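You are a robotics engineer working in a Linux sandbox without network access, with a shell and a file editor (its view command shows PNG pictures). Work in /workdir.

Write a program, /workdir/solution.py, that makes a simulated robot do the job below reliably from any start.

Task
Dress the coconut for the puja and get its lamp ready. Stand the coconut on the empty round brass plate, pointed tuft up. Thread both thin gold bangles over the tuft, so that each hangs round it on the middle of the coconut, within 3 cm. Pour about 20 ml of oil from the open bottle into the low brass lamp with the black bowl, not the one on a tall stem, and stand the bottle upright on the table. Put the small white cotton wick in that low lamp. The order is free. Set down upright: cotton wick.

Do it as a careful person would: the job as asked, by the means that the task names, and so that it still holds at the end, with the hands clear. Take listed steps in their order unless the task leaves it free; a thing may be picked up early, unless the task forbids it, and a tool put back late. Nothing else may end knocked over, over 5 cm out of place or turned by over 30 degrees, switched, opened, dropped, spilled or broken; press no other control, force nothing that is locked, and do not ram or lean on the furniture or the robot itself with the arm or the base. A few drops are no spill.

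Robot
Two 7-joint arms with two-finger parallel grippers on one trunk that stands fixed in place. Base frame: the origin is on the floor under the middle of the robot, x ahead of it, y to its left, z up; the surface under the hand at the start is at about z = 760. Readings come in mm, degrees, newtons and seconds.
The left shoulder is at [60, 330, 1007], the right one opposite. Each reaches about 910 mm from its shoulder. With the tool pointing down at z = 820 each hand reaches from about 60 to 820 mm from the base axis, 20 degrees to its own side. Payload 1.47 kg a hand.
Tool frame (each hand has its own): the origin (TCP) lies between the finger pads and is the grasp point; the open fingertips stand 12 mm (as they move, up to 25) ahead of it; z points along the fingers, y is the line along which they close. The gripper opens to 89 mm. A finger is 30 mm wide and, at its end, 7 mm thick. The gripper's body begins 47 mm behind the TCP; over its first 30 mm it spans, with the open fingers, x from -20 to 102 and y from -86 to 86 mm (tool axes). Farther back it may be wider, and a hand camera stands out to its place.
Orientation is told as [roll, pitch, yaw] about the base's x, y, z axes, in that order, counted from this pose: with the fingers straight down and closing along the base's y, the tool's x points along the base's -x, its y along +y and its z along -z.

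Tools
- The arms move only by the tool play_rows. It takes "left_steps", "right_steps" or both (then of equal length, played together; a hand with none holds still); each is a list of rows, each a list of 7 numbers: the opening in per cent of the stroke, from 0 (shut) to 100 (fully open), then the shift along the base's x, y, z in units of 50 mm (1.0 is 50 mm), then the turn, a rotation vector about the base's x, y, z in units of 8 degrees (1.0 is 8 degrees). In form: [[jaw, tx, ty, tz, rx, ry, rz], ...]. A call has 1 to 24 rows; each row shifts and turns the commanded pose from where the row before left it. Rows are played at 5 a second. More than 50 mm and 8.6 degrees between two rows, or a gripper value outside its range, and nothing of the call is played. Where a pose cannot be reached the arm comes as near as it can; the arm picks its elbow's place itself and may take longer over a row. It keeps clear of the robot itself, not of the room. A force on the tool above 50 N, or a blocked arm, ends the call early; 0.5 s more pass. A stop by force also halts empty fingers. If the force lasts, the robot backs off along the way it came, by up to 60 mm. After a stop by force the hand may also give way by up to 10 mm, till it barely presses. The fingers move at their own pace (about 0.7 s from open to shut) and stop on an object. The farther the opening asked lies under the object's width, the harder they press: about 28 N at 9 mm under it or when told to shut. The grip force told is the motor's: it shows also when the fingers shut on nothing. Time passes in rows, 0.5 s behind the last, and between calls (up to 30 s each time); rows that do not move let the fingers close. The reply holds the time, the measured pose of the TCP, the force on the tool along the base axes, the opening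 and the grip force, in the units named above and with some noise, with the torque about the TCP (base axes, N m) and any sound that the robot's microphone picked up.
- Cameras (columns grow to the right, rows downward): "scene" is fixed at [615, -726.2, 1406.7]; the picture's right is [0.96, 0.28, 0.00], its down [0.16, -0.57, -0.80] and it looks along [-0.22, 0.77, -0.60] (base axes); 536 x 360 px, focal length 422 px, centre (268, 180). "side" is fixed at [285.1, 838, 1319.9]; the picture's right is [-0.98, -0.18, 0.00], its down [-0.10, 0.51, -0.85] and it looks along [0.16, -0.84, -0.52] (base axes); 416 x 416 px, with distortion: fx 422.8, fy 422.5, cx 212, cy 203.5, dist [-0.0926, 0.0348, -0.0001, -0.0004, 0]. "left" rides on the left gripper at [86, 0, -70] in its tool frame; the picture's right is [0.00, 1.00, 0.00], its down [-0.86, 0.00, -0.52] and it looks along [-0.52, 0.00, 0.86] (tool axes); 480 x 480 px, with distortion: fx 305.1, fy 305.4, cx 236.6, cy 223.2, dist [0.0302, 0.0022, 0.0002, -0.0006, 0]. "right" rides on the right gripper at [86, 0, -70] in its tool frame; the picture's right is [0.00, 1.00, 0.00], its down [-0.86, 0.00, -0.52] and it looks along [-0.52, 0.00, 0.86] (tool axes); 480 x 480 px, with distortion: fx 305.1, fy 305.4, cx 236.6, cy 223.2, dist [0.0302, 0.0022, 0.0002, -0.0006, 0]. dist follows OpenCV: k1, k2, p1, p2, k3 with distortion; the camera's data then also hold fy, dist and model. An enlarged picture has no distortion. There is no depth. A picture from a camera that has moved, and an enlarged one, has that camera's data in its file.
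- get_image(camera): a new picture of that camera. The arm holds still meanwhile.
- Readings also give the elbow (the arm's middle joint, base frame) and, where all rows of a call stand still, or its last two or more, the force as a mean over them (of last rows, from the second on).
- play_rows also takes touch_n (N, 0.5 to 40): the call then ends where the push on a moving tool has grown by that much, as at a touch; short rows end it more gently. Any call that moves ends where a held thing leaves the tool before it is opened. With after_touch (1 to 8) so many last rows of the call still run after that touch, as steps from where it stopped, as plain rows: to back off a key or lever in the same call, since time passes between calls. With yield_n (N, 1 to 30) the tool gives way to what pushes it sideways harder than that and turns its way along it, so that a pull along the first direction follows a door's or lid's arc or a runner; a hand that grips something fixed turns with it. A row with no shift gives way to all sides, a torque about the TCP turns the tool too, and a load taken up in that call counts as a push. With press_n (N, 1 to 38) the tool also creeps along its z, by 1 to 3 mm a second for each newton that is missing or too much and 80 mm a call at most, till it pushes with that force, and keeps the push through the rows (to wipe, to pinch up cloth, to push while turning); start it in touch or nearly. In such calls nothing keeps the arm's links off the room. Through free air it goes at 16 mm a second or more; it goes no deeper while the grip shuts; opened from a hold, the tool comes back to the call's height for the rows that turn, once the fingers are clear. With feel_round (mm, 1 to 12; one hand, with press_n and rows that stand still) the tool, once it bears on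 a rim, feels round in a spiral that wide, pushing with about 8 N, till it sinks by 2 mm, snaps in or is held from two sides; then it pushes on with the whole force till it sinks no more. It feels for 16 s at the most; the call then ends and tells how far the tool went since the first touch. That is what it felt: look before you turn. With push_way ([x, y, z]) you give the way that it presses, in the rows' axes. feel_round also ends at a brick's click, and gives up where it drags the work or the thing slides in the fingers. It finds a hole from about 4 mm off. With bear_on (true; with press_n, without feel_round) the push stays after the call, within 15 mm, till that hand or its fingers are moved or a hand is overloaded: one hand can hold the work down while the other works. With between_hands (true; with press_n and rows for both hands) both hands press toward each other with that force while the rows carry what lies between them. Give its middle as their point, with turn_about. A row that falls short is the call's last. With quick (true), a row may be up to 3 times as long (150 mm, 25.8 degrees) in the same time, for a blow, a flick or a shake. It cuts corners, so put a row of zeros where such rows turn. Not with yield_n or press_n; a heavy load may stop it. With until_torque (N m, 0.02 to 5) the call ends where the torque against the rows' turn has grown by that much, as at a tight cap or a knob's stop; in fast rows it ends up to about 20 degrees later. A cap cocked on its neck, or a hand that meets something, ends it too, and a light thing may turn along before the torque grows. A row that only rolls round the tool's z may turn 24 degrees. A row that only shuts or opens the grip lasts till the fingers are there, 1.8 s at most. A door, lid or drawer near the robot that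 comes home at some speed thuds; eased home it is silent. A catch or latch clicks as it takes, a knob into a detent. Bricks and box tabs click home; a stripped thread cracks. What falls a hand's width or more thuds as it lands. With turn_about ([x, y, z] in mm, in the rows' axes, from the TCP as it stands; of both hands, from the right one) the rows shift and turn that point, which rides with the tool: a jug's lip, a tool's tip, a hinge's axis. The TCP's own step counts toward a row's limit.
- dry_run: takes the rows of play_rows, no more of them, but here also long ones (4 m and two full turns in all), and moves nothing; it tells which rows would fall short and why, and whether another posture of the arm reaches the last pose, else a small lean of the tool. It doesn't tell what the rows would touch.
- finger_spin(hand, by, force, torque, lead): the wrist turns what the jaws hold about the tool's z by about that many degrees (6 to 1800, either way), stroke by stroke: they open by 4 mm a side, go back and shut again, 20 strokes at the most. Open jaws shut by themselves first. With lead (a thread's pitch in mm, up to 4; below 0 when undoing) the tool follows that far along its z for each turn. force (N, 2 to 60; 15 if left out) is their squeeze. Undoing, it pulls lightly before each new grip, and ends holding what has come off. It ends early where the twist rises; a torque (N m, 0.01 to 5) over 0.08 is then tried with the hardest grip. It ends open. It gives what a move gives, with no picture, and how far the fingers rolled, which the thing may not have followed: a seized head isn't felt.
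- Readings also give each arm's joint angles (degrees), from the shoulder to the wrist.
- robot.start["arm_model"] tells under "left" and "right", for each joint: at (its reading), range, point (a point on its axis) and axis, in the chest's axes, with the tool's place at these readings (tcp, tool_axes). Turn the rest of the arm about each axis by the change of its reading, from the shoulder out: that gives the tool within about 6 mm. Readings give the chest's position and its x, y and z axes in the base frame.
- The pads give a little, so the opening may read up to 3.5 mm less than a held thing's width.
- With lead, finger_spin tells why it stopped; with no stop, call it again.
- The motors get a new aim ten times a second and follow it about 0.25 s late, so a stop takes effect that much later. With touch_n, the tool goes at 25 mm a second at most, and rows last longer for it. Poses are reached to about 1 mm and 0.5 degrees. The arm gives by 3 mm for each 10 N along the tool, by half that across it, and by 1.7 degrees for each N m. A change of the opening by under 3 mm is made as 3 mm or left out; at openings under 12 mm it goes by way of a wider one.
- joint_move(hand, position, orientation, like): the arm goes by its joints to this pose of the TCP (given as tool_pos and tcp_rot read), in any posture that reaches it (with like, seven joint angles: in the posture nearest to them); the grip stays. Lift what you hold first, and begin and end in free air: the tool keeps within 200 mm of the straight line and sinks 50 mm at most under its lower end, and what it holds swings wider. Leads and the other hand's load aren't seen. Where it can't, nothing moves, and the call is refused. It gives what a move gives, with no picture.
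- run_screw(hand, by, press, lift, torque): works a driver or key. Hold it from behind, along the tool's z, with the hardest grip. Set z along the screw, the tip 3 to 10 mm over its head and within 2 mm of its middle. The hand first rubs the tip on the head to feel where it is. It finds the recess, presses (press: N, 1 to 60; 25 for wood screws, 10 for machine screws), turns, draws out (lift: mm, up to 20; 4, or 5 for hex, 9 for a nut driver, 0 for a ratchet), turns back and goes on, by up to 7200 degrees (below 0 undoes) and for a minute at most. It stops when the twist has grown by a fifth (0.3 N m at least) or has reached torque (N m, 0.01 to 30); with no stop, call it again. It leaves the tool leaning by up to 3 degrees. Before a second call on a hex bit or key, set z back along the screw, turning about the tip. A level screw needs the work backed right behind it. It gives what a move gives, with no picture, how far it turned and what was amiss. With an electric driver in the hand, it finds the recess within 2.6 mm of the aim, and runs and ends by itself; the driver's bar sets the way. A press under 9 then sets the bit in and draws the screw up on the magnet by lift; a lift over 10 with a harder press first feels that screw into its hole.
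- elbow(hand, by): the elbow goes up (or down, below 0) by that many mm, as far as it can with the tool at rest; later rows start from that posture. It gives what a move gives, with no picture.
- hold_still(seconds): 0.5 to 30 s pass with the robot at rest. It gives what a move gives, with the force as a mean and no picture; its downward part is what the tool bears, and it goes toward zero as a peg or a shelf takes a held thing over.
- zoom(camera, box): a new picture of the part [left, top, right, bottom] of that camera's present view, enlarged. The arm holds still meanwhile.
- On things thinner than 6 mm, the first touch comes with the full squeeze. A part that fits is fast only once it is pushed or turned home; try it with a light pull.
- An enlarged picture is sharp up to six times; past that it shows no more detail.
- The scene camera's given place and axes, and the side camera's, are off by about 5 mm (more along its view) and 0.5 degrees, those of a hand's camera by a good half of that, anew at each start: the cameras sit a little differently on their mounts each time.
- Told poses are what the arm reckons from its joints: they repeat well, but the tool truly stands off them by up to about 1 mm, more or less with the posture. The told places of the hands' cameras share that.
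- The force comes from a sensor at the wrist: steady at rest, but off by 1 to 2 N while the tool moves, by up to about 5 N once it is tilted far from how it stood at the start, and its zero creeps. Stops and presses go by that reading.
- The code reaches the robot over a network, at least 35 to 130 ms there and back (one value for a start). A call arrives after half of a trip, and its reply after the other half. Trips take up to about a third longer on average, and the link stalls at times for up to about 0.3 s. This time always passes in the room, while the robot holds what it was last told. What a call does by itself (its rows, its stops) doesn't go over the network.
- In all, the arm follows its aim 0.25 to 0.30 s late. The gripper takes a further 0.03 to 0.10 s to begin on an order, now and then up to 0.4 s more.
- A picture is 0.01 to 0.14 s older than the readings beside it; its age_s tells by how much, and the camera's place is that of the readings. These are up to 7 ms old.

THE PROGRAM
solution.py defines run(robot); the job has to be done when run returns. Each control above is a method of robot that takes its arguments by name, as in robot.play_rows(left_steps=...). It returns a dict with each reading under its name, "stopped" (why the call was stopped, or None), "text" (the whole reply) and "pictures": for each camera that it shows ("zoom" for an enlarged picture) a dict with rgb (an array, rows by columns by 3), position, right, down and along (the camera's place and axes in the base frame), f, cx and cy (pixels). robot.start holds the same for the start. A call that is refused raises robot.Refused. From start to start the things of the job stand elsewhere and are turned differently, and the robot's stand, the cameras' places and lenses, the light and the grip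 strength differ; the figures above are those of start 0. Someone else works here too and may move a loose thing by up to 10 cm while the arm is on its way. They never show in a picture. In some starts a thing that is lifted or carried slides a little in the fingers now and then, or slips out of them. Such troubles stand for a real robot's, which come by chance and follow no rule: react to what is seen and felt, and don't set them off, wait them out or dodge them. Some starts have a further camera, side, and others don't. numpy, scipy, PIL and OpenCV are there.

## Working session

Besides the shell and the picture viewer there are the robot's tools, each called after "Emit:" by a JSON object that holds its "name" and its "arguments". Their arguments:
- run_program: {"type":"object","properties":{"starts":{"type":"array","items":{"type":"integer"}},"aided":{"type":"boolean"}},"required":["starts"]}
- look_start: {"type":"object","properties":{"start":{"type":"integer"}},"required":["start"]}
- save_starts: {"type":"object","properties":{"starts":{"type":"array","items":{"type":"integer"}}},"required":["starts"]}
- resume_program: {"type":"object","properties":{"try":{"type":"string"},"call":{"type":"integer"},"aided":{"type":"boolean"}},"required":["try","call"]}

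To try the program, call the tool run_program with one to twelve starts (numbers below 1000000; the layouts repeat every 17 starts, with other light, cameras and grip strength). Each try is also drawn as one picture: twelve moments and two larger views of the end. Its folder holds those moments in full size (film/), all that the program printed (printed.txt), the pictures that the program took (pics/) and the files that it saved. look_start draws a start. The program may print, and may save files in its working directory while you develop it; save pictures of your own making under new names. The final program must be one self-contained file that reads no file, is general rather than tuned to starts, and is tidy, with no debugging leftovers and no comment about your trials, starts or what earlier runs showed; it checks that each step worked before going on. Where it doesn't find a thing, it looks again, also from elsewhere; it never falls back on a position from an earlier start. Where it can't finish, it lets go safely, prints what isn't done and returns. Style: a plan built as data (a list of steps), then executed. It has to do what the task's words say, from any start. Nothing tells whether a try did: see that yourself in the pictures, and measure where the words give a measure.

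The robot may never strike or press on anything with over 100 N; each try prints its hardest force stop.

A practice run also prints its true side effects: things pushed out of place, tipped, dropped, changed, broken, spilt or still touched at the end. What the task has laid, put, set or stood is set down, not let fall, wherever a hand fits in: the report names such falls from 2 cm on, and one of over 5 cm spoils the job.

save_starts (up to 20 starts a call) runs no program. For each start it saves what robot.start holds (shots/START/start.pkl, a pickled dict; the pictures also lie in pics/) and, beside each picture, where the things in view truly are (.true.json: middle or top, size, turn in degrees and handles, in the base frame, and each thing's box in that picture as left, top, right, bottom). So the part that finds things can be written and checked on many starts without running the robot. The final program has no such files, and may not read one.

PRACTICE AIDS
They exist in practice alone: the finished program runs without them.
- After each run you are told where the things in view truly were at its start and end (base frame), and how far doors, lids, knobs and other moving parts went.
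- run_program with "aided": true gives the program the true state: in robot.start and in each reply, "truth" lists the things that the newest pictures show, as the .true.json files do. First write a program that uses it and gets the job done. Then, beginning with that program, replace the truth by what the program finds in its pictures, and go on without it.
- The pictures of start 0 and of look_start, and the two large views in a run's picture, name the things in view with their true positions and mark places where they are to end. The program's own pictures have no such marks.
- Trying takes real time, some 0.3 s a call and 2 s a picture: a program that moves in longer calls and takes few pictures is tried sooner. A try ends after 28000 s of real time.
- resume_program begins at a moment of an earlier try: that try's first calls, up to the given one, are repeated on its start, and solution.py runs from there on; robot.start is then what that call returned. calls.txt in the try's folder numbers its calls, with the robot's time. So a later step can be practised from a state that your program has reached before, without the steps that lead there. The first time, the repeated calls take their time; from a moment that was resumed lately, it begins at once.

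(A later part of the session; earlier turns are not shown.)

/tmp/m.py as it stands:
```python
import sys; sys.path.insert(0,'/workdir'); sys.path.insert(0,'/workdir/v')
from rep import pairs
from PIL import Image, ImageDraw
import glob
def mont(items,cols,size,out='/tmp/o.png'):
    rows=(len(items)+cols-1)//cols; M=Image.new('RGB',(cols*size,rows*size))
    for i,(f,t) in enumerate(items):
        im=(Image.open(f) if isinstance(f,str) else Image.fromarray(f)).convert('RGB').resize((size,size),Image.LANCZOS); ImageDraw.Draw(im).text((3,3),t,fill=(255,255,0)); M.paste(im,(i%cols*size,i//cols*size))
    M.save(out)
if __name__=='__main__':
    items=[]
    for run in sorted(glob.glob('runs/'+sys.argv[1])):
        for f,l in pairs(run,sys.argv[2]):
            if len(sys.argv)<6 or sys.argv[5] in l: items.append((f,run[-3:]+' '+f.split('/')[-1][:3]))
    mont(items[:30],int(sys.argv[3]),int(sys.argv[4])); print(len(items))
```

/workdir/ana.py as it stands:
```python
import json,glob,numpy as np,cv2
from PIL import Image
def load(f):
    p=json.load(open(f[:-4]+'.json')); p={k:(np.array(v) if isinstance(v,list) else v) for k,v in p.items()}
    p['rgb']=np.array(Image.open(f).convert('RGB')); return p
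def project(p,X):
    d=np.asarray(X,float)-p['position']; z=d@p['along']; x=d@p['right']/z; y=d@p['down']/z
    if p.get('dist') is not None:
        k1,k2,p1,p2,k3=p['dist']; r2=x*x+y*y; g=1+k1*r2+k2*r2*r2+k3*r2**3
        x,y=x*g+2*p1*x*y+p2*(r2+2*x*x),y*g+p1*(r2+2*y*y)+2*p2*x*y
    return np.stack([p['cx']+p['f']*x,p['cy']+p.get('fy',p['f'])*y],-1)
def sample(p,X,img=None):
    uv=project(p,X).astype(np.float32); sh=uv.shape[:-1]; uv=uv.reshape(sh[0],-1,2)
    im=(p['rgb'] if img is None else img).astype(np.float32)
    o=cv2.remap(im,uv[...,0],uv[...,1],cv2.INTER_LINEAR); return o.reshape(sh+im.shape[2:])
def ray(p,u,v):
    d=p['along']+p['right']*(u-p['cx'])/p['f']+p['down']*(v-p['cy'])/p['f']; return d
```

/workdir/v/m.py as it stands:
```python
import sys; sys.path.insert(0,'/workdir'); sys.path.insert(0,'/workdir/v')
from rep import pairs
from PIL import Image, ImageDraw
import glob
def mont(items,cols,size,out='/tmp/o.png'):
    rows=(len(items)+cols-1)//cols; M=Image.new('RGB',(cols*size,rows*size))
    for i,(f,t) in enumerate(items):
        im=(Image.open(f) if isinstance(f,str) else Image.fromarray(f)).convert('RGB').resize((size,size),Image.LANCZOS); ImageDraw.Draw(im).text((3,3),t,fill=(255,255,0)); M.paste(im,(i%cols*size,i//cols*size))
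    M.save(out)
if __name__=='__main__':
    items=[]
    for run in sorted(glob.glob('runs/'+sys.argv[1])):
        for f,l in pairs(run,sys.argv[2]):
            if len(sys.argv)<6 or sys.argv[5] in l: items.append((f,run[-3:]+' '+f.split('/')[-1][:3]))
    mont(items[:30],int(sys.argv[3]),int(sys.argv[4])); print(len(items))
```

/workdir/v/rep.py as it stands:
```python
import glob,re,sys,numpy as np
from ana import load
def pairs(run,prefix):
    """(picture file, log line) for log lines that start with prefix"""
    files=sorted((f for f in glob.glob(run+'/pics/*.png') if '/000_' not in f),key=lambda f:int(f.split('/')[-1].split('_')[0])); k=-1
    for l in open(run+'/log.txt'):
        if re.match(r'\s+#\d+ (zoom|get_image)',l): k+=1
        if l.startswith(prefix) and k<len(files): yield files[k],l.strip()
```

Emit:
{"name": "run_program", "arguments": {"starts": [32,36,37,38,39,45], "aided": true}}

```text
start 32: the program ran to its end; ended at 1052 s after 525 calls; force stops 0; side effects: none; picture: runs/015_start32/film.png
truly, at the start (base frame, mm): coconut middle [523.0, 276.0, 838.0], turned -83.0 degrees; brass flower plate middle [495.0, 30.0, 769.0], turned -90.0 degrees; gold bangle middle [383.0, 308.0, 762.0], turned 152.0 degrees; gold bangle middle [554.0, -186.0, 762.0], turned 8.0 degrees; lamp oil bottle middle [675.0, -369.0, 834.0], turned 0.0 degrees; low brass lamp middle [390.0, -239.0, 781.0], turned -66.0 degrees; puja table top [720.0, 50.0, 760.0], turned -90.0 degrees; cotton wick middle [373.0, 446.0, 774.0], turned 140.0 degrees; kubera lamp top [395.0, -237.0, 782.0], turned -66.0 degrees; oil bottle cap middle [600.0, -370.0, 767.0], turned -90.0 degrees; rubber key tag middle [711.0, 47.0, 783.0], turned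 to -0.0 degrees (shut 0.0, open 100.0); dimple key middle [733.0, 68.0, 768.0], turned -5.0 degrees; large split ring middle [726.0, 32.0, 769.0], turned to -0.0 degrees (shut 0.0, open 110.0); rose petal middle [677.0, 360.0, 766.0], turned 96.0 degrees; rose petal middle [649.0, 397.0, 766.0], turned 66.0 degrees; rose petal middle [673.0, 385.0, 766.0], turned -100.0 degrees
truly, at the end (base frame, mm): coconut middle [523.0, 276.0, 838.0], turned -83.0 degrees; brass flower plate middle [495.0, 30.0, 769.0], turned -90.0 degrees; gold bangle middle [383.0, 308.0, 762.0], turned 152.0 degrees; gold bangle middle [554.0, -186.0, 762.0], turned 8.0 degrees; lamp oil bottle middle [681.0, -360.0, 834.0], turned 9.0 degrees; low brass lamp middle [390.0, -239.0, 781.0], turned -66.0 degrees; puja table top [720.0, 50.0, 760.0], turned -90.0 degrees; cotton wick middle [373.0, 446.0, 774.0], turned 140.0 degrees; kubera lamp top [395.0, -237.0, 782.0], turned -66.0 degrees; oil bottle cap middle [600.0, -370.0, 767.0], turned -90.0 degrees; rubber key tag middle [711.0, 47.0, 783.0], turned to -0.0 degrees (shut 0.0, open 100.0); dimple key middle [733.0, 68.0, 768.0], turned -5.0 degrees; large split ring middle [726.0, 32.0, 769.0], turned to -0.0 degrees (shut 0.0, open 110.0); copper puja dish middle [750.0, 50.0, 778.0], turned -90.0 degrees; rose petal middle [677.0, 360.0, 766.0], turned 96.0 degrees; brass lever key middle [750.0, 29.0, 773.0], turned 72.0 degrees
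truly, parts that move: rubber key tag turns from 0 (shut) to 100 (open) degrees: -0 at the start, -0 to -0 on the way, -0 at the end; large split ring turns from 0 (shut) to 110 (open) degrees: -0 at the start, -0 to -0 on the way, -0 at the end; locker door turns from 0 (shut) to 120 (open) degrees: 0 at the start, 0 to 0 on the way, 0 at the end
All steps are done.

start 36: the program ran to its end; ended at 1020 s after 520 calls; force stops 0; side effects: none; picture: runs/015_start36/film.png
truly, at the start (base frame, mm): coconut middle [580.0, 200.0, 838.0], turned -90.0 degrees; brass flower plate middle [545.0, 30.0, 769.0], turned -90.0 degrees; gold bangle middle [512.0, 398.0, 762.0], turned 97.0 degrees; gold bangle middle [433.0, -141.0, 762.0], turned -35.0 degrees; lamp oil bottle middle [569.0, -323.0, 834.0], turned -61.0 degrees; low brass lamp middle [421.0, -304.0, 781.0], turned 2.0 degrees; puja table top [770.0, 50.0, 760.0], turned -90.0 degrees; cotton wick middle [397.0, 415.0, 774.0], turned -178.0 degrees; kubera lamp top [421.0, -298.0, 782.0], turned 2.0 degrees
truly, at the end (base frame, mm): coconut middle [580.0, 200.0, 838.0], turned -90.0 degrees; brass flower plate middle [545.0, 30.0, 769.0], turned -90.0 degrees; gold bangle middle [512.0, 398.0, 762.0], turned 97.0 degrees; gold bangle middle [433.0, -141.0, 762.0], turned -35.0 degrees; lamp oil bottle middle [573.0, -320.0, 834.0], turned -63.0 degrees; low brass lamp middle [421.0, -304.0, 781.0], turned 2.0 degrees; puja table top [770.0, 50.0, 760.0], turned -90.0 degrees; cotton wick middle [397.0, 415.0, 774.0], turned -178.0 degrees; kubera lamp top [421.0, -298.0, 782.0], turned 2.0 degrees; oil bottle cap middle [650.0, -370.0, 767.0], turned -90.0 degrees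; rubber key tag middle [761.0, 47.0, 783.0], turned to -0.0 degrees (shut 0.0, open 100.0); large split ring middle [776.0, 32.0, 769.0], turned to -0.0 degrees (shut 0.0, open 110.0); dimple key middle [783.0, 68.0, 768.0], turned -5.0 degrees; copper puja dish middle [800.0, 50.0, 778.0], turned -90.0 degrees; brass lever key middle [800.0, 29.0, 773.0], turned 72.0 degrees; medallion middle [811.0, 19.0, 769.0], turned to 0.0 degrees (shut 0.0, open 100.0)
truly, parts that move: locker door turns from 0 (shut) to 120 (open) degrees: 0 at the start, 0 to 0 on the way, 0 at the end; rubber key tag turns from 0 (shut) to 100 (open) degrees: -0 at the start, -0 to -0 on the way, -0 at the end; large split ring turns from 0 (shut) to 110 (open) degrees: -0 at the start, -0 to -0 on the way, -0 at the end; medallion turns from 0 (shut) to 100 (open) degrees: 0 at the start, 0 to 0 on the way, 0 at the end
All steps are done.

start 37: the program ran to its end; ended at 1039 s after 543 calls; force stops 0; side effects: none; picture: runs/015_start37/film.png
truly, at the start (base frame, mm): coconut middle [560.0, 274.0, 838.0], turned -3.0 degrees; brass flower plate middle [485.0, 7.0, 769.0], turned 33.0 degrees; gold bangle middle [433.0, 361.0, 762.0], turned 129.0 degrees; gold bangle middle [408.0, -211.0, 762.0], turned 148.0 degrees; lamp oil bottle middle [470.0, -475.0, 834.0], turned 141.0 degrees; low brass lamp middle [445.0, -353.0, 781.0], turned -7.0 degrees; puja table top [770.0, 50.0, 760.0], turned -90.0 degrees; cotton wick middle [545.0, 381.0, 774.0], turned 141.0 degrees; kubera lamp top [446.0, -347.0, 782.0], turned -7.0 degrees; oil bottle cap middle [650.0, -370.0, 767.0], turned -90.0 degrees; rubber key tag middle [761.0, 47.0, 783.0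], turned to -0.0 degrees (shut 0.0, open 100.0); dimple key middle [783.0, 68.0, 768.0], turned -5.0 degrees; left table drawer middle [550.0, 330.0, 663.0], slid to 0.0 (shut 0.0, open 260.0); large split ring middle [776.0, 32.0, 769.0], turned to -0.0 degrees (shut 0.0, open 110.0); rose petal middle [727.0, 360.0, 766.0], turned 96.0 degrees
truly, at the end (base frame, mm): coconut middle [560.0, 274.0, 838.0], turned -3.0 degrees; brass flower plate middle [485.0, 7.0, 769.0], turned 33.0 degrees; gold bangle middle [433.0, 361.0, 762.0], turned 129.0 degrees; gold bangle middle [408.0, -211.0, 762.0], turned 148.0 degrees; lamp oil bottle middle [479.0, -466.0, 834.0], turned 146.0 degrees; low brass lamp middle [445.0, -353.0, 781.0], turned -7.0 degrees; puja table top [770.0, 50.0, 760.0], turned -90.0 degrees; cotton wick middle [545.0, 381.0, 774.0], turned 141.0 degrees; kubera lamp top [446.0, -347.0, 782.0], turned -7.0 degrees; oil bottle cap middle [650.0, -370.0, 767.0], turned -90.0 degrees; rubber key tag middle [761.0, 47.0, 783.0], turned to -0.0 degrees (shut 0.0, open 100.0); large split ring middle [776.0, 32.0, 769.0], turned to -0.0 degrees (shut 0.0, open 110.0); dimple key middle [783.0, 68.0, 768.0], turned -5.0 degrees; copper puja dish middle [800.0, 50.0, 778.0], turned -90.0 degrees; brass lever key middle [800.0, 29.0, 773.0], turned 72.0 degrees; medallion middle [811.0, 19.0, 769.0], turned to 0.0 degrees (shut 0.0, open 100.0)
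truly, parts that move: rubber key tag turns from 0 (shut) to 100 (open) degrees: -0 at the start, -0 to -0 on the way, -0 at the end; left table drawer slides from 0 (shut) to 260 (open) mm: 0 at the start, 0 to 0 on the way, 0 at the end; large split ring turns from 0 (shut) to 110 (open) degrees: -0 at the start, -0 to -0 on the way, -0 at the end; medallion turns from 0 (shut) to 100 (open) degrees: 0 at the start, 0 to 0 on the way, 0 at the end
All steps are done.

start 38: the program ran to its end; ended at 986 s after 504 calls; force stops 0; side effects: none; picture: runs/015_start38/film.png
truly, at the start (base frame, mm): coconut middle [529.0, 201.0, 838.0], turned -107.0 degrees; brass flower plate middle [545.0, 30.0, 769.0], turned -90.0 degrees; gold bangle middle [475.0, 333.0, 762.0], turned 0.0 degrees; gold bangle middle [418.0, -161.0, 762.0], turned -65.0 degrees; lamp oil bottle middle [426.0, -397.0, 834.0], turned -117.0 degrees; low brass lamp middle [550.0, -290.0, 781.0], turned -137.0 degrees; puja table top [770.0, 50.0, 760.0], turned -90.0 degrees; cotton wick middle [630.0, 363.0, 774.0], turned -159.0 degrees; kubera lamp top [554.0, -294.0, 782.0], turned -137.0 degrees
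truly, at the end (base frame, mm): coconut middle [529.0, 201.0, 838.0], turned -107.0 degrees; brass flower plate middle [545.0, 30.0, 769.0], turned -90.0 degrees; gold bangle middle [475.0, 333.0, 762.0], turned 0.0 degrees; gold bangle middle [418.0, -161.0, 762.0], turned -65.0 degrees; lamp oil bottle middle [432.0, -387.0, 834.0], turned -125.0 degrees; low brass lamp middle [550.0, -290.0, 781.0], turned -137.0 degrees; puja table top [770.0, 50.0, 760.0], turned -90.0 degrees; cotton wick middle [630.0, 363.0, 774.0], turned -159.0 degrees; kubera lamp top [554.0, -294.0, 782.0], turned -137.0 degrees; rubber key tag middle [761.0, 47.0, 783.0], turned to -0.0 degrees (shut 0.0, open 100.0); oil bottle cap middle [650.0, -370.0, 767.0], turned -90.0 degrees; large split ring middle [776.0, 32.0, 769.0], turned to -0.0 degrees (shut 0.0, open 110.0); dimple key middle [783.0, 68.0, 768.0], turned -5.0 degrees; copper puja dish middle [800.0, 50.0, 778.0], turned -90.0 degrees; brass lever key middle [800.0, 29.0, 773.0], turned 72.0 degrees; medallion middle [811.0, 19.0, 769.0], turned to 0.0 degrees (shut 0.0, open 100.0)
truly, parts that move: locker door turns from 0 (shut) to 120 (open) degrees: 0 at the start, 0 to 0 on the way, 0 at the end; rubber key tag turns from 0 (shut) to 100 (open) degrees: -0 at the start, -0 to -0 on the way, -0 at the end; large split ring turns from 0 (shut) to 110 (open) degrees: -0 at the start, -0 to -0 on the way, -0 at the end; medallion turns from 0 (shut) to 100 (open) degrees: 0 at the start, 0 to 0 on the way, 0 at the end
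All steps are done.

start 39: the program ran to its end; ended at 1014 s after 477 calls; force stops 0; side effects: none; picture: runs/015_start39/film.png
truly, at the start (base frame, mm): coconut middle [530.0, 150.0, 838.0], turned -90.0 degrees; brass flower plate middle [495.0, -20.0, 769.0], turned -90.0 degrees; gold bangle middle [385.0, 322.0, 762.0], turned -148.0 degrees; gold bangle middle [393.0, -233.0, 762.0], turned -64.0 degrees; lamp oil bottle middle [409.0, -338.0, 834.0], turned 100.0 degrees; low brass lamp middle [534.0, -200.0, 781.0], turned -90.0 degrees; puja table top [720.0, 0.0, 760.0], turned -90.0 degrees; cotton wick middle [463.0, 230.0, 774.0], turned -7.0 degrees; kubera lamp top [540.0, -200.0, 782.0], turned -90.0 degrees; oil bottle cap middle [600.0, -420.0, 767.0], turned -90.0 degrees
truly, at the end (base frame, mm): coconut middle [530.0, 150.0, 838.0], turned -90.0 degrees; brass flower plate middle [495.0, -20.0, 769.0], turned -90.0 degrees; gold bangle middle [385.0, 322.0, 762.0], turned -148.0 degrees; gold bangle middle [393.0, -233.0, 762.0], turned -64.0 degrees; lamp oil bottle middle [414.0, -325.0, 834.0], turned 89.0 degrees; low brass lamp middle [534.0, -200.0, 781.0], turned -90.0 degrees; puja table top [720.0, 0.0, 760.0], turned -90.0 degrees; cotton wick middle [463.0, 230.0, 774.0], turned -7.0 degrees; kubera lamp top [540.0, -200.0, 782.0], turned -90.0 degrees; rose petal middle [677.0, 310.0, 766.0], turned 96.0 degrees; rose petal middle [673.0, 335.0, 766.0], turned -100.0 degrees; rose petal middle [704.0, 301.0, 766.0], turned -33.0 degrees; rose petal middle [649.0, 347.0, 766.0], turned 66.0 degrees; rubber key tag middle [711.0, -3.0, 783.0], turned to -0.0 degrees (shut 0.0, open 100.0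); rose petal middle [710.0, 317.0, 766.0], turned 142.0 degrees; rose petal middle [723.0, 304.0, 769.0], turned -6.0 degrees
truly, parts that move: rubber key tag turns from 0 (shut) to 100 (open) degrees: -0 at the start, -0 to -0 on the way, -0 at the end; large split ring turns from 0 (shut) to 110 (open) degrees: -0 at the start, -0 to -0 on the way, -0 at the end; medallion turns from 0 (shut) to 100 (open) degrees: 0 at the start, 0 to 0 on the way, 0 at the end
All steps are done.

start 45: the program ran to its end; ended at 1029 s after 537 calls; force stops 0; side effects: none; picture: runs/015_start45/film.png
truly, at the start (base frame, mm): coconut middle [581.0, 327.0, 838.0], turned 166.0 degrees; brass flower plate middle [595.0, 30.0, 769.0], turned -90.0 degrees; gold bangle middle [447.0, 241.0, 762.0], turned 25.0 degrees; gold bangle middle [456.0, -187.0, 762.0], turned -52.0 degrees; lamp oil bottle middle [622.0, -279.0, 834.0], turned 44.0 degrees; low brass lamp middle [562.0, -141.0, 781.0], turned -173.0 degrees; puja table top [820.0, 50.0, 760.0], turned -90.0 degrees; cotton wick middle [646.0, 421.0, 774.0], turned -119.0 degrees; kubera lamp top [563.0, -147.0, 782.0], turned -173.0 degrees
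truly, at the end (base frame, mm): coconut middle [581.0, 327.0, 838.0], turned 166.0 degrees; brass flower plate middle [595.0, 30.0, 769.0], turned -90.0 degrees; gold bangle middle [447.0, 241.0, 762.0], turned 25.0 degrees; gold bangle middle [456.0, -187.0, 762.0], turned -52.0 degrees; lamp oil bottle middle [627.0, -264.0, 834.0], turned 50.0 degrees; low brass lamp middle [562.0, -141.0, 781.0], turned -173.0 degrees; puja table top [820.0, 50.0, 760.0], turned -90.0 degrees; cotton wick middle [646.0, 421.0, 774.0], turned -119.0 degrees; kubera lamp top [563.0, -147.0, 782.0], turned -173.0 degrees; left table drawer middle [600.0, 330.0, 663.0], slid to 0.0 (shut 0.0, open 260.0); rose petal middle [777.0, 360.0, 766.0], turned 96.0 degrees; rose petal middle [749.0, 397.0, 766.0], turned 66.0 degrees; rose petal middle [773.0, 385.0, 766.0], turned -100.0 degrees; rose petal middle [804.0, 351.0, 766.0], turned -33.0 degrees; right table drawer middle [600.0, -230.0, 663.0], slid to 0.0 (shut 0.0, open 260.0); rose petal middle [771.0, 419.0, 766.0], turned -108.0 degrees
truly, parts that move: right table drawer slides from 0 (shut) to 260 (open) mm: 0 at the start, 0 to 0 on the way, 0 at the end; rubber key tag turns from 0 (shut) to 100 (open) degrees: -0 at the start, -0 to -0 on the way, -0 at the end; large split ring turns from 0 (shut) to 110 (open) degrees: -0 at the start, -0 to -0 on the way, -0 at the end; locker door turns from 0 (shut) to 120 (open) degrees: 0 at the start, 0 to 0 on the way, 0 at the end; left table drawer slides from 0 (shut) to 260 (open) mm: 0 at the start, 0 to 0 on the way, 0 at the end
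All steps are done.
```

```bash
cd /workdir; python3 - <<'E'
import numpy as np,glob
D=[]
for f in sorted(glob.glob('runs/015_*/log.txt')):
    W={}
    for l in open(f):
        if l.startswith('WEIGH'):
            o=np.array(eval(l[l.index('['):])); W[l.split()[1]]=(o[:-1:2]+o[2::2])/2-o[1::2]
        if l.startswith('final gauge'): g=float(l.split()[-1])
    def m(w):
        k=np.abs(w-np.median(w))<0.35; return w[k].mean(), w[k].std()/np.sqrt(k.sum()-1)
    (a,sa),(b,sb)=m(W['before']),m(W['after']); k=1e3/9.81/.92
    print(f[5:16],round(a,3),round(b,3),'ml %.1f +- %.1f'%((a-b)*k,np.hypot(sa,sb)*k),g); D.append(((a-b)*k-g,np.hypot(sa,sb)*k))
D=np.array(D); w=D[:,1]**-2; print((D[:,0]*w).sum()/w.sum(), w.sum()**-.5)
E
for s in 36 38; do grep -E '^(STEP|HOLD|BACK|REST|in hand)' runs/015_start$s/log.txt | awk '{printf "%s %s %s %s %s | ", substr($1,1,1),$2,$3,$4,$5} END{print ""}'; echo; done
```

```text
015_start32 1.021 0.778 ml 27.0 +- 2.7 35.452462871380014
015_start36 0.961 0.757 ml 22.5 +- 3.7 29.39840772541319
015_start37 1.061 0.785 ml 30.6 +- 2.9 39.488499635357876
015_start38 1.075 0.82 ml 28.2 +- 3.7 29.39840772541319
015_start39 1.201 0.984 ml 24.1 +- 3.4 31.41642610740213
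015_start45 1.019 0.73 ml 32.0 +- 3.9 37.47048125336893
-6.891888679043593 1.3375478048679077
i hand 0.92 [0. 0.5 | i hand 0.9 [2. 4. | i hand 0.85 [2. 3.5 | R 336.1 50.00 50.00 0.00 | S 345.3 85.65 85.40 0.00 | S 348.7 85.80 85.40 0.00 | S 352.2 85.95 85.90 0.00 | S 355.6 86.10 85.90 0.00 | S 359.1 86.25 86.10 0.00 | S 362.5 86.40 86.50 0.00 | S 366.0 86.55 86.50 0.00 | S 369.4 86.70 86.50 0.00 | S 372.9 86.85 86.50 0.00 | S 376.3 87.00 86.90 0.00 | S 379.8 87.15 86.90 0.00 | S 383.2 87.30 86.90 0.00 | S 386.7 87.45 87.60 0.00 | S 390.2 87.60 87.60 0.00 | S 393.7 87.75 87.60 0.00 | S 397.1 87.90 87.60 0.00 | S 400.6 88.05 88.00 0.00 | S 404.1 88.20 88.00 0.00 | S 407.5 88.35 88.00 2.15 | S 411.0 88.50 88.70 2.70 | S 414.4 88.65 88.70 5.91 | S 417.9 88.80 88.70 6.35 | S 421.3 88.95 88.70 6.79 | S 424.9 89.10 89.10 8.11 | S 428.3 89.25 89.10 11.38 | H 436.9 89.25 89.10 14.43 | H 445.6 89.25 89.10 14.94 | H 454.2 89.25 89.10 15.45 | B 455.5 79.25 79.20 16.47 | R 459.2 79.25 79.20 21.05 | R 469.8 79.25 79.20 21.05 | i hand 0.77 [2.5 4. | S 476.3 88.40 88.10 21.05 | H 484.9 88.40 88.10 21.56 | H 493.6 88.40 88.10 21.05 | H 502.2 88.40 88.10 21.56 | B 503.5 78.40 78.60 21.05 | R 507.2 78.40 78.70 21.56 | R 517.8 78.40 78.70 21.05 | i hand 0.76 [2.5 4. | S 524.3 87.55 87.30 21.05 | S 527.8 87.70 87.90 21.05 | S 531.2 87.85 87.90 21.05 | S 534.7 88.00 87.90 21.05 | S 538.1 88.15 87.90 21.56 | S 541.6 88.30 88.40 21.56 | S 545.0 88.45 88.40 21.56 | S 548.5 88.60 88.40 21.56 | S 552.0 88.75 88.80 21.05 | S 555.4 88.90 88.80 21.56 | S 558.9 89.05 89.00 21.05 | S 562.4 89.20 89.40 21.56 | S 565.8 89.35 89.40 21.05 | S 569.3 89.50 89.40 21.05 | S 572.7 89.65 89.40 21.05 | S 576.2 89.80 89.90 21.05 | S 579.6 89.95 89.90 21.05 | S 583.1 90.10 89.90 21.05 | S 586.5 90.25 90.50 19.01 |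 S 590.0 90.40 90.50 19.52 | S 593.4 90.55 90.50 20.54 | S 596.9 90.70 90.50 23.17 | S 600.4 90.85 91.00 23.17 | S 603.8 91.00 91.00 30.07 | H 612.5 91.00 91.00 29.40 | H 621.1 91.00 91.00 29.40 | H 629.8 91.00 91.00 29.40 | B 631.1 81.00 81.00 29.40 | R 634.7 81.00 81.00 29.40 | R 645.4 81.00 81.00 29.40 | i hand 0.76 [2.5 4. | S 651.8 90.15 90.50 29.40 | H 660.5 90.15 90.50 29.40 | H 669.1 90.15 90.50 29.40 | H 677.8 90.15 90.50 29.40 | B 679.1 80.15 80.20 29.40 | R 682.7 80.15 80.30 29.40 | R 693.4 80.15 80.30 29.40 | i hand 0.76 [2.5 4. | 

i hand 0.95 [1. 1. | i hand 0.92 [ 4. | i hand 0.87 [ 4. | R 331.0 50.00 49.80 0.00 | S 340.0 85.65 85.70 0.00 | S 343.4 85.80 85.70 0.00 | S 346.9 85.95 85.70 0.00 | S 350.3 86.10 85.70 0.00 | S 353.7 86.25 86.40 0.00 | S 357.1 86.40 86.40 0.00 | S 360.5 86.55 86.30 0.00 | S 363.9 86.70 86.80 0.00 | S 367.3 86.85 86.80 0.00 | S 370.7 87.00 86.80 0.00 | S 374.1 87.15 87.30 0.00 | S 377.5 87.30 87.30 0.00 | S 380.9 87.45 87.30 0.00 | S 384.4 87.60 87.60 0.00 | S 387.8 87.75 87.60 0.00 | S 391.2 87.90 88.00 0.00 | S 394.6 88.05 88.00 2.25 | S 398.0 88.20 88.00 2.75 | S 401.4 88.35 88.50 0.00 | S 404.8 88.50 88.50 8.99 | S 408.2 88.65 88.60 10.87 | H 416.9 88.65 88.60 13.92 | H 425.5 88.65 88.60 15.45 | H 434.1 88.65 88.60 20.54 | B 435.4 78.65 78.90 15.96 | R 439.0 78.65 79.00 21.05 | R 449.6 78.65 79.00 20.54 | i hand 0.76 [ 3.5 | S 456.0 87.80 87.80 20.54 | H 464.6 87.80 87.80 20.54 | H 473.2 87.80 87.80 20.54 | H 481.9 87.80 87.80 20.54 | B 483.1 77.80 78.00 20.54 | R 486.8 77.80 78.00 20.54 | R 497.4 77.80 78.00 20.54 | i hand 0.76 [ 3.5 | S 503.8 86.95 86.80 20.54 | S 507.2 87.10 87.20 21.05 | S 510.6 87.25 87.20 20.54 | S 514.0 87.40 87.20 20.54 | S 517.4 87.55 87.90 20.54 | S 520.8 87.70 87.90 20.54 | S 524.4 87.85 87.90 20.54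 | S 527.8 88.00 88.30 20.54 | S 531.2 88.15 88.30 20.54 | S 534.6 88.30 88.30 20.54 | S 538.0 88.45 88.30 20.54 | S 541.4 88.60 88.80 20.54 | S 544.9 88.75 88.80 20.54 | S 548.2 88.90 88.80 20.54 | S 551.6 89.05 89.40 21.05 | S 555.1 89.20 89.40 21.05 | S 558.5 89.35 89.40 21.05 | S 561.9 89.50 89.90 17.49 | S 565.3 89.65 89.90 20.54 | S 568.7 89.80 89.90 21.05 | S 572.1 89.95 89.90 22.07 | S 575.5 90.10 90.30 22.62 | S 578.9 90.25 90.30 24.83 | H 587.5 90.25 90.30 29.40 | H 596.1 90.25 90.30 29.40 | H 604.8 90.25 90.30 30.07 | B 606.0 80.25 80.60 30.07 | R 609.7 80.25 80.60 30.07 | R 620.3 80.25 80.60 30.07 | i hand 0.73 [ 4. | S 626.7 89.40 89.50 30.07 | H 635.3 89.40 89.50 30.07 | H 643.9 89.40 89.50 30.07 | H 652.6 89.40 89.50 30.07 | B 653.8 79.40 79.60 29.40 | R 657.4 79.40 79.70 30.07 | R 668.1 79.40 79.70 30.07 | i hand 0.74 [ 4. | 
```

```bash
cd /workdir && for s in 32 37 39 45; do grep -E '^(STEP|HOLD|BACK|REST)' runs/015_start$s/log.txt | awk '{k=substr($1,1,1) " " $4 " " $5; if(k!=p) printf "%s | ", k; p=k} END{print ""}'; echo; done; python3 - <<'E'
import sys; sys.path[:0]=['/workdir','/workdir/v']
from rep import pairs
from m import mont
run='runs/015_start36'
P=[]
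for pre in ('STEP','HOLD','BACK','REST'): P+=list(pairs(run,pre))
P.sort(key=lambda p: float(p[1].split()[1]))
sel=[p for p in P if p[1].split()[1] in ('407.5','411.0','417.9','428.3','445.6','454.2','455.5','459.2','586.5','600.4','603.8','645.4')]
mont([(f,l[:30]) for f,l in sel],4,440)
E
```

```text
R 50.20 0.00 | S 86.10 0.00 | S 86.50 0.00 | S 87.00 0.00 | S 87.60 0.00 | S 88.00 0.00 | S 88.50 0.00 | S 88.50 1.55 | S 88.50 2.25 | S 89.00 2.70 | S 89.00 0.00 | S 89.00 6.79 | S 89.00 8.55 | S 89.40 9.43 | H 89.40 13.42 | H 89.40 15.45 | H 89.40 20.03 | B 79.40 20.54 | R 79.50 20.54 | S 88.70 20.03 | H 88.70 20.03 | B 78.40 20.54 | R 78.50 20.54 | S 87.80 20.03 | S 87.70 20.03 | S 87.80 20.54 | S 88.30 20.03 | S 88.80 20.03 | S 88.80 20.54 | S 88.80 20.03 | S 89.30 20.03 | S 89.80 20.03 | S 89.70 20.03 | S 89.80 20.03 | S 89.70 20.03 | S 90.20 21.05 | S 90.70 17.49 | S 90.70 20.03 | S 90.70 20.54 | S 91.30 21.56 | S 91.30 23.72 | S 91.30 24.28 | H 91.30 25.38 | H 91.30 28.13 | H 91.30 34.78 | B 81.20 34.78 | R 81.30 34.78 | S 90.70 34.78 | H 90.70 34.78 | B 80.50 34.78 | R 80.60 34.78 | 

R 49.70 0.00 | S 85.10 0.00 | S 85.50 0.00 | S 85.70 0.00 | S 86.20 0.00 | S 86.80 0.00 | S 87.20 0.00 | S 87.90 0.00 | S 87.90 1.95 | S 87.90 2.20 | S 87.90 2.85 | S 88.30 6.79 | S 88.30 8.99 | S 88.30 10.36 | H 88.30 10.36 | H 88.30 9.87 | B 78.50 11.38 | R 78.50 16.47 | S 87.70 16.47 | S 87.90 16.47 | S 88.30 16.47 | S 88.70 16.98 | S 89.00 12.91 | S 89.00 14.43 | S 89.40 16.47 | S 89.40 17.99 | H 89.40 23.17 | H 89.40 23.72 | B 79.60 23.72 | R 79.60 23.72 | S 88.60 23.72 | S 89.20 23.72 | S 89.70 23.72 | S 90.00 24.28 | H 90.00 24.28 | B 80.30 24.28 | R 80.40 24.83 | R 80.40 24.28 | S 89.40 24.28 | S 89.40 24.83 | S 89.40 24.28 | S 90.00 20.54 | S 90.00 21.56 | S 90.50 24.28 | S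 90.50 25.38 | S 90.50 25.93 | S 91.10 26.48 | S 91.10 28.13 | H 91.10 30.07 | H 91.10 33.43 | B 81.20 34.11 | R 81.00 38.82 | 

R 50.10 0.00 | S 85.70 0.00 | S 86.30 0.00 | S 86.30 1.90 | S 86.30 0.00 | S 86.30 2.60 | S 86.70 3.00 | S 86.70 4.59 | S 86.70 6.79 | S 87.20 8.55 | S 87.20 9.87 | H 87.20 12.91 | H 87.20 14.43 | B 77.00 13.92 | R 77.10 14.43 | S 86.20 19.01 | H 86.20 19.01 | B 76.20 19.01 | R 76.20 18.50 | S 85.60 17.99 | S 86.10 17.99 | S 86.70 19.01 | S 86.70 17.99 | S 87.10 17.99 | S 87.60 19.01 | S 87.60 17.99 | S 88.20 16.98 | S 88.20 20.54 | S 88.20 21.05 | S 88.70 21.56 | S 88.70 22.62 | S 88.70 24.28 | H 88.70 24.83 | H 88.70 30.74 | B 79.00 29.40 | R 79.00 30.74 | R 79.00 30.07 | S 87.70 30.74 | H 87.70 30.07 | H 87.70 30.74 | B 78.10 30.74 | R 78.10 30.74 | 

R 50.30 0.00 | S 85.60 0.00 | S 86.00 0.00 | S 86.50 0.00 | S 87.10 0.00 | S 87.50 0.00 | S 88.00 0.00 | S 88.00 1.75 | S 88.00 1.85 | S 88.50 2.25 | S 88.50 2.70 | S 88.50 2.95 | S 89.00 7.67 | S 89.00 9.43 | H 89.00 13.92 | H 89.00 16.47 | H 89.00 16.98 | B 78.90 16.47 | R 78.90 22.07 | S 88.00 22.07 | H 88.00 22.07 | B 78.30 22.07 | R 78.30 22.07 | S 87.50 22.07 | S 88.00 22.07 | S 88.50 22.07 | S 88.90 22.07 | S 89.40 22.07 | S 90.00 22.07 | S 90.50 24.83 | H 90.50 24.83 | B 80.40 20.54 | R 80.50 25.38 | S 89.50 25.38 | S 89.90 25.38 | S 90.40 25.38 | S 90.90 22.07 | S 90.90 24.28 | S 91.40 25.38 | S 91.40 27.58 | H 91.40 30.07 | H 91.40 37.47 | B 81.50 40.16 | R 81.60 37.47 | 
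```

View /tmp/o.png

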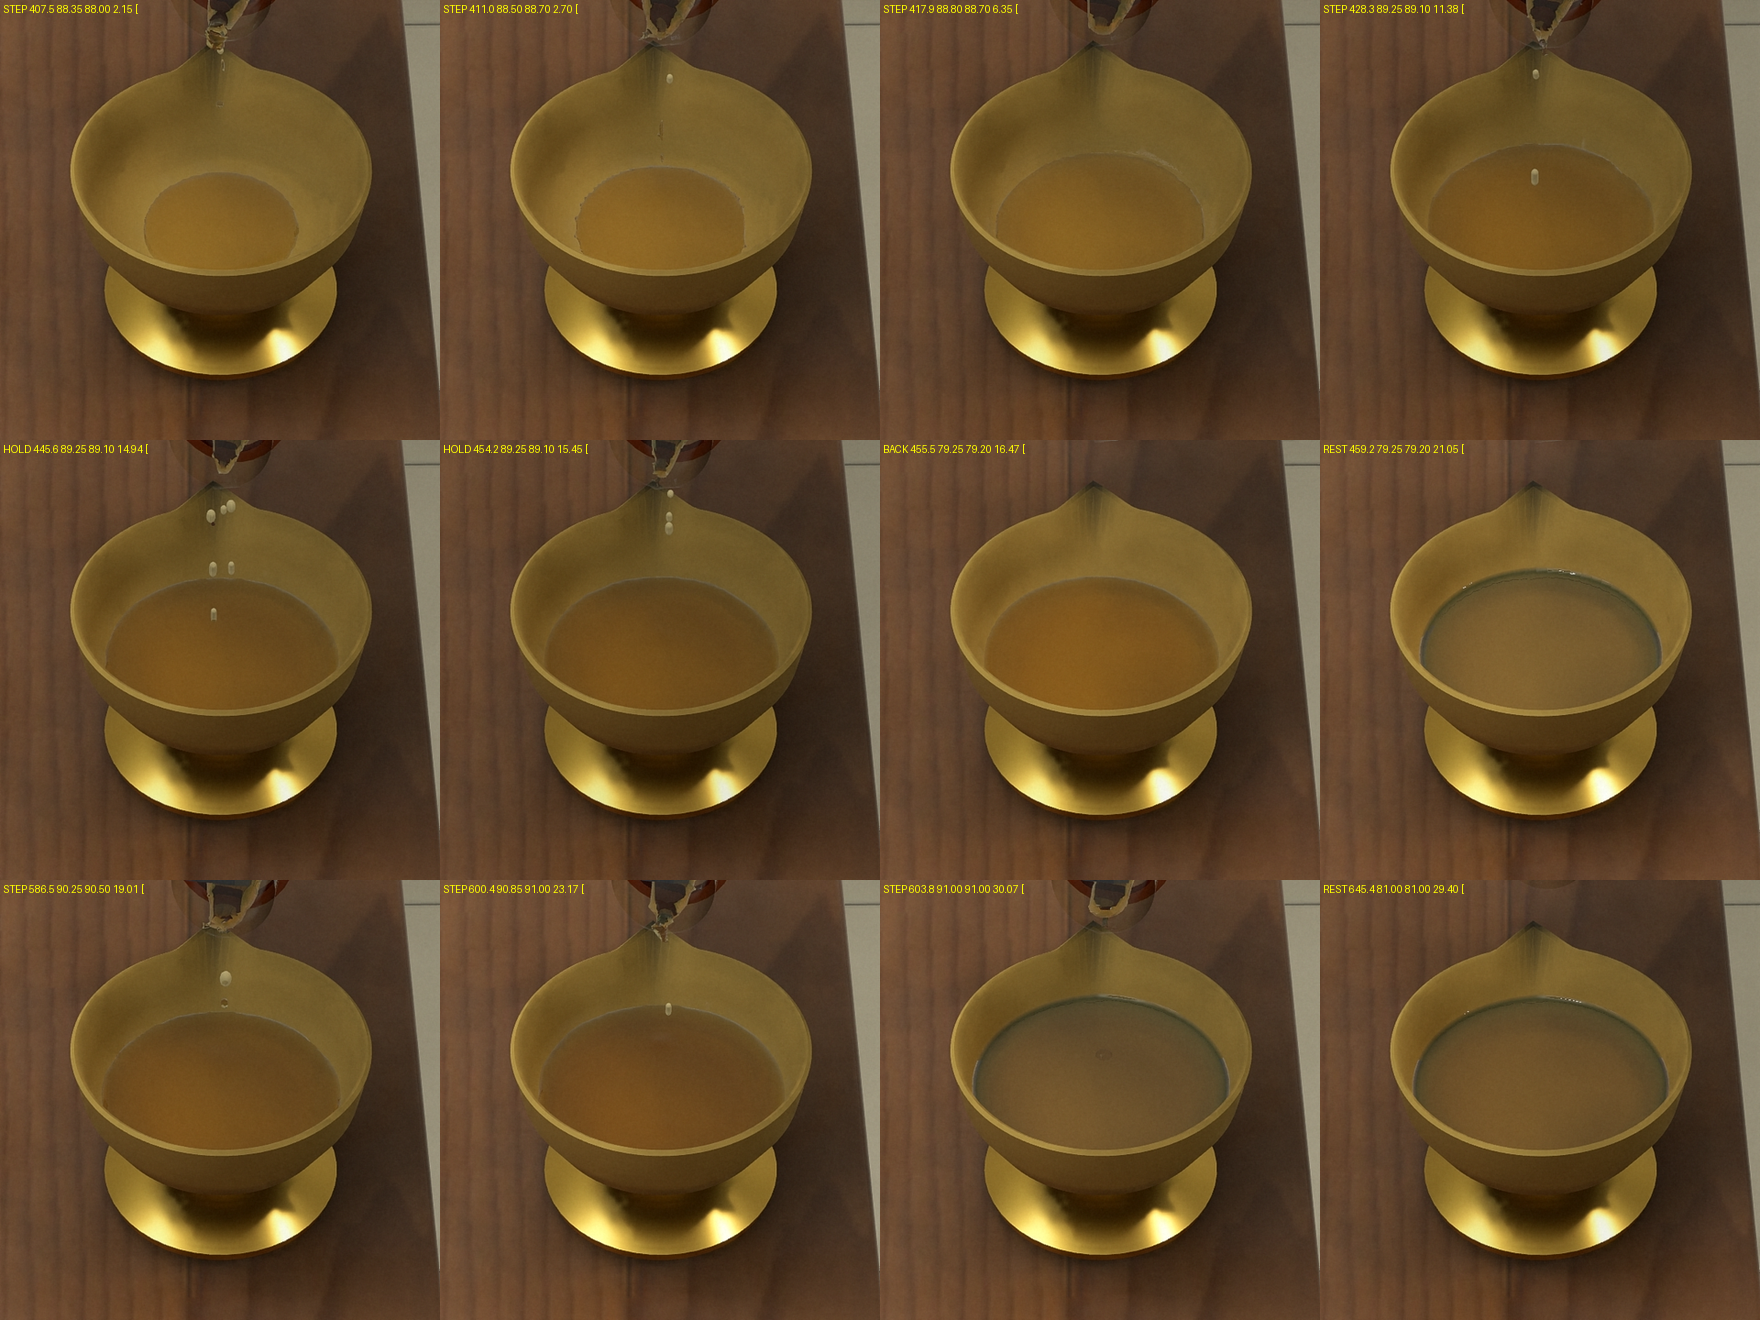

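```bash
cd /workdir && cat ana.py | head -40; cat > v/g.py <<'E'
import sys,glob,re,numpy as np; sys.path[:0]=['/workdir','/workdir/v']
import solution as S
from rep import pairs
from ana import load
import matplotlib; matplotlib.use('Agg'); import matplotlib.pyplot as plt
E
python3 -c "import matplotlib" ; for s in 32 36 37 38 39 45; do grep -E '^rise' runs/015_start$s/log.txt | awk '$2>0.035{k=sprintf("%.2f:%d",$2,$3); if(k!=p) printf "%s ", k; p=k} END{print ""}'; done; for r in runs/014_*; do grep -E '^rise' $r/log.txt | awk '$2>0.035{k=sprintf("%.2f:%d",$2,$3); if(k!=p) printf "%s ", k; p=k} END{print ""}'; done; cat runs/01[345]_*/log.txt | grep -E '^rise' | awk '$2<=0.035{print $2}' | sort -n | uniq -c | tail
```

```text
import json,glob,numpy as np,cv2
from PIL import Image
def load(f):
    p=json.load(open(f[:-4]+'.json')); p={k:(np.array(v) if isinstance(v,list) else v) for k,v in p.items()}
    p['rgb']=np.array(Image.open(f).convert('RGB')); return p
def project(p,X):
    d=np.asarray(X,float)-p['position']; z=d@p['along']; x=d@p['right']/z; y=d@p['down']/z
    if p.get('dist') is not None:
        k1,k2,p1,p2,k3=p['dist']; r2=x*x+y*y; g=1+k1*r2+k2*r2*r2+k3*r2**3
        x,y=x*g+2*p1*x*y+p2*(r2+2*x*x),y*g+p1*(r2+2*y*y)+2*p2*x*y
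    return np.stack([p['cx']+p['f']*x,p['cy']+p.get('fy',p['f'])*y],-1)
def sample(p,X,img=None):
    uv=project(p,X).astype(np.float32); sh=uv.shape[:-1]; uv=uv.reshape(sh[0],-1,2)
    im=(p['rgb'] if img is None else img).astype(np.float32)
    o=cv2.remap(im,uv[...,0],uv[...,1],cv2.INTER_LINEAR); return o.reshape(sh+im.shape[2:])
def ray(p,u,v):
    d=p['along']+p['right']*(u-p['cx'])/p['f']+p['down']*(v-p['cy'])/p['f']; return d
0.07:1 0.08:2 0.10:2 0.09:6 0.13:8 0.13:9 0.15:13 0.15:15 0.28:20 0.30:20 0.29:20 0.28:20 0.30:20 0.28:20 0.27:20 0.28:20 0.27:20 0.27:21 0.28:21 0.17:17 0.17:20 0.17:21 0.17:23 0.18:24 0.17:25 0.15:28 0.26:34 0.28:34 0.27:34 0.26:34 0.25:34 0.26:34 0.28:34 0.27:34 0.32:35 
0.13:2 0.09:5 0.09:6 0.15:8 0.15:11 0.17:14 0.19:14 0.20:15 0.18:16 0.34:21 0.33:21 0.29:21 0.28:21 0.29:21 0.33:21 0.29:21 0.30:21 0.29:21 0.30:21 0.29:21 0.28:21 0.30:21 0.29:21 0.28:21 0.20:19 0.19:19 0.23:20 0.19:23 0.28:30 0.28:29 0.29:29 0.28:29 0.31:29 0.32:29 0.28:29 0.29:29 0.32:29 0.33:29 0.35:29 
0.10:1 0.08:2 0.14:2 0.05:6 0.11:9 0.12:10 0.13:10 0.13:9 0.16:11 0.34:16 0.32:16 0.31:16 0.32:16 0.30:16 0.31:16 0.32:16 0.31:17 0.15:12 0.14:14 0.17:14 0.17:16 0.17:18 0.28:23 0.29:23 0.31:23 0.32:23 0.31:23 0.29:23 0.30:23 0.29:23 0.28:23 0.29:23 0.30:23 0.29:23 0.28:23 0.28:24 0.29:24 0.28:24 0.31:24 0.30:24 0.29:24 0.28:24 0.18:20 0.17:21 0.18:21 0.17:24 0.18:24 0.18:25 0.17:25 0.21:26 0.18:28 0.19:30 0.20:30 0.24:33 0.27:34 0.31:38 0.32:38 0.35:39 
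0.04:2 0.07:2 0.08:9 0.10:10 0.15:13 0.17:15 0.27:20 0.18:16 0.29:21 0.29:20 0.26:20 0.27:20 0.29:20 0.28:20 0.26:21 0.27:20 0.26:20 0.27:20 0.28:20 0.27:20 0.26:20 0.27:20 0.27:21 0.26:21 0.17:17 0.16:20 0.18:21 0.16:22 0.21:22 0.17:24 0.26:29 0.25:30 0.28:30 0.26:30 0.25:30 0.26:30 0.28:29 0.29:30 0.28:30 0.31:29 
0.05:1 0.07:2 0.11:3 0.05:4 0.06:6 0.10:8 0.11:9 0.13:12 0.12:14 0.13:14 0.17:13 0.16:14 0.27:19 0.30:19 0.30:18 0.27:18 0.27:19 0.27:18 0.26:18 0.27:19 0.26:18 0.16:17 0.14:17 0.13:20 0.17:21 0.15:21 0.18:22 0.17:24 0.24:30 0.26:29 0.26:30 0.24:30 0.25:30 0.26:30 0.27:30 0.30:31 
0.04:1 0.06:1 0.10:2 0.11:2 0.10:2 0.10:7 0.12:9 0.15:13 0.15:16 0.16:17 0.18:16 0.30:22 0.29:22 0.27:22 0.30:22 0.29:22 0.27:22 0.26:22 0.27:22 0.26:22 0.27:22 0.26:22 0.27:22 0.26:22 0.25:24 0.26:24 0.25:24 0.19:20 0.29:25 0.28:25 0.26:25 0.25:25 0.26:25 0.25:25 0.24:25 0.18:22 0.17:24 0.18:24 0.20:25 0.16:27 0.17:30 0.24:37 0.36:40 0.26:37 0.32:37 
0.07:2 0.10:8 0.12:9 0.13:11 0.14:12 0.15:12 0.14:12 0.16:13 0.15:14 0.17:16 0.18:16 0.17:16 0.16:16 0.18:17 0.19:19 0.29:23 0.35:23 
0.07:7 0.13:9 0.15:11 0.15:12 0.15:11 0.16:12 0.16:13 0.16:14 0.18:14 0.19:15 0.18:15 0.17:16 0.18:18 0.30:23 0.33:23 

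0.10:9 0.13:9 0.13:10 0.12:10 0.14:12 0.15:13 0.16:14 0.13:16 0.14:16 0.17:16 0.16:16 0.15:18 0.19:17 0.15:20 0.29:24 0.35:24 
0.07:2 0.07:8 0.12:9 0.13:11 0.14:12 0.15:13 0.15:12 0.16:13 0.17:13 0.17:14 0.17:15 0.18:16 0.17:17 0.20:18 0.17:19 0.29:24 0.34:24 
0.06:1 0.11:2 0.13:2 0.09:6 0.10:10 0.11:10 0.14:11 0.16:11 0.18:12 0.15:14 0.12:14 0.19:14 0.17:14 0.17:16 0.14:19 0.25:23 0.32:23 
0.07:3 0.09:8 0.10:9 0.13:10 0.14:12 0.15:13 0.16:12 0.17:13 0.17:14 0.18:15 0.17:16 0.18:17 0.19:17 0.17:17 0.17:19 0.29:24 0.33:24 
0.07:1 0.10:2 0.13:2 0.07:5 0.13:8 0.14:10 0.15:11 0.16:11 0.15:11 0.17:12 0.16:14 0.17:15 0.18:15 0.18:17 0.17:18 0.19:19 0.32:23 0.35:23 
0.07:2 0.11:2 0.12:3 0.08:8 0.12:9 0.12:11 0.14:12 0.14:11 0.15:11 0.14:11 0.15:12 0.14:12 0.15:13 0.15:14 0.17:15 0.17:17 0.15:17 0.16:17 0.14:18 0.17:19 0.31:24 0.35:24 
0.06:2 0.04:4 0.08:10 0.10:9 0.11:10 0.11:12 0.12:12 0.13:13 0.15:13 0.15:14 0.16:14 0.17:15 0.15:14 0.15:17 0.18:18 0.14:18 0.15:21 0.28:25 0.31:25 
0.04:2 0.08:3 0.10:9 0.12:11 0.13:12 0.14:13 0.14:14 0.16:14 0.16:17 0.15:17 0.15:18 0.18:18 0.17:21 0.27:24 0.32:25 
0.04:2 0.07:2 0.10:3 0.10:8 0.11:8 0.11:9 0.11:11 0.12:11 0.13:11 0.14:12 0.14:13 0.16:14 0.14:16 0.16:16 0.17:16 0.17:17 0.18:17 0.16:20 0.28:24 0.33:24 
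      2 0.025
      1 0.026
      1 0.027
      2 0.029
      1 0.03
      1 0.031
      3 0.032
      2 0.033
      2 0.034
      2 0.035Traceback (most recent call last):
  File "<string>", line 1, in <module>
    import matplotlib
ModuleNotFoundError: No module named 'matplotlib'
```

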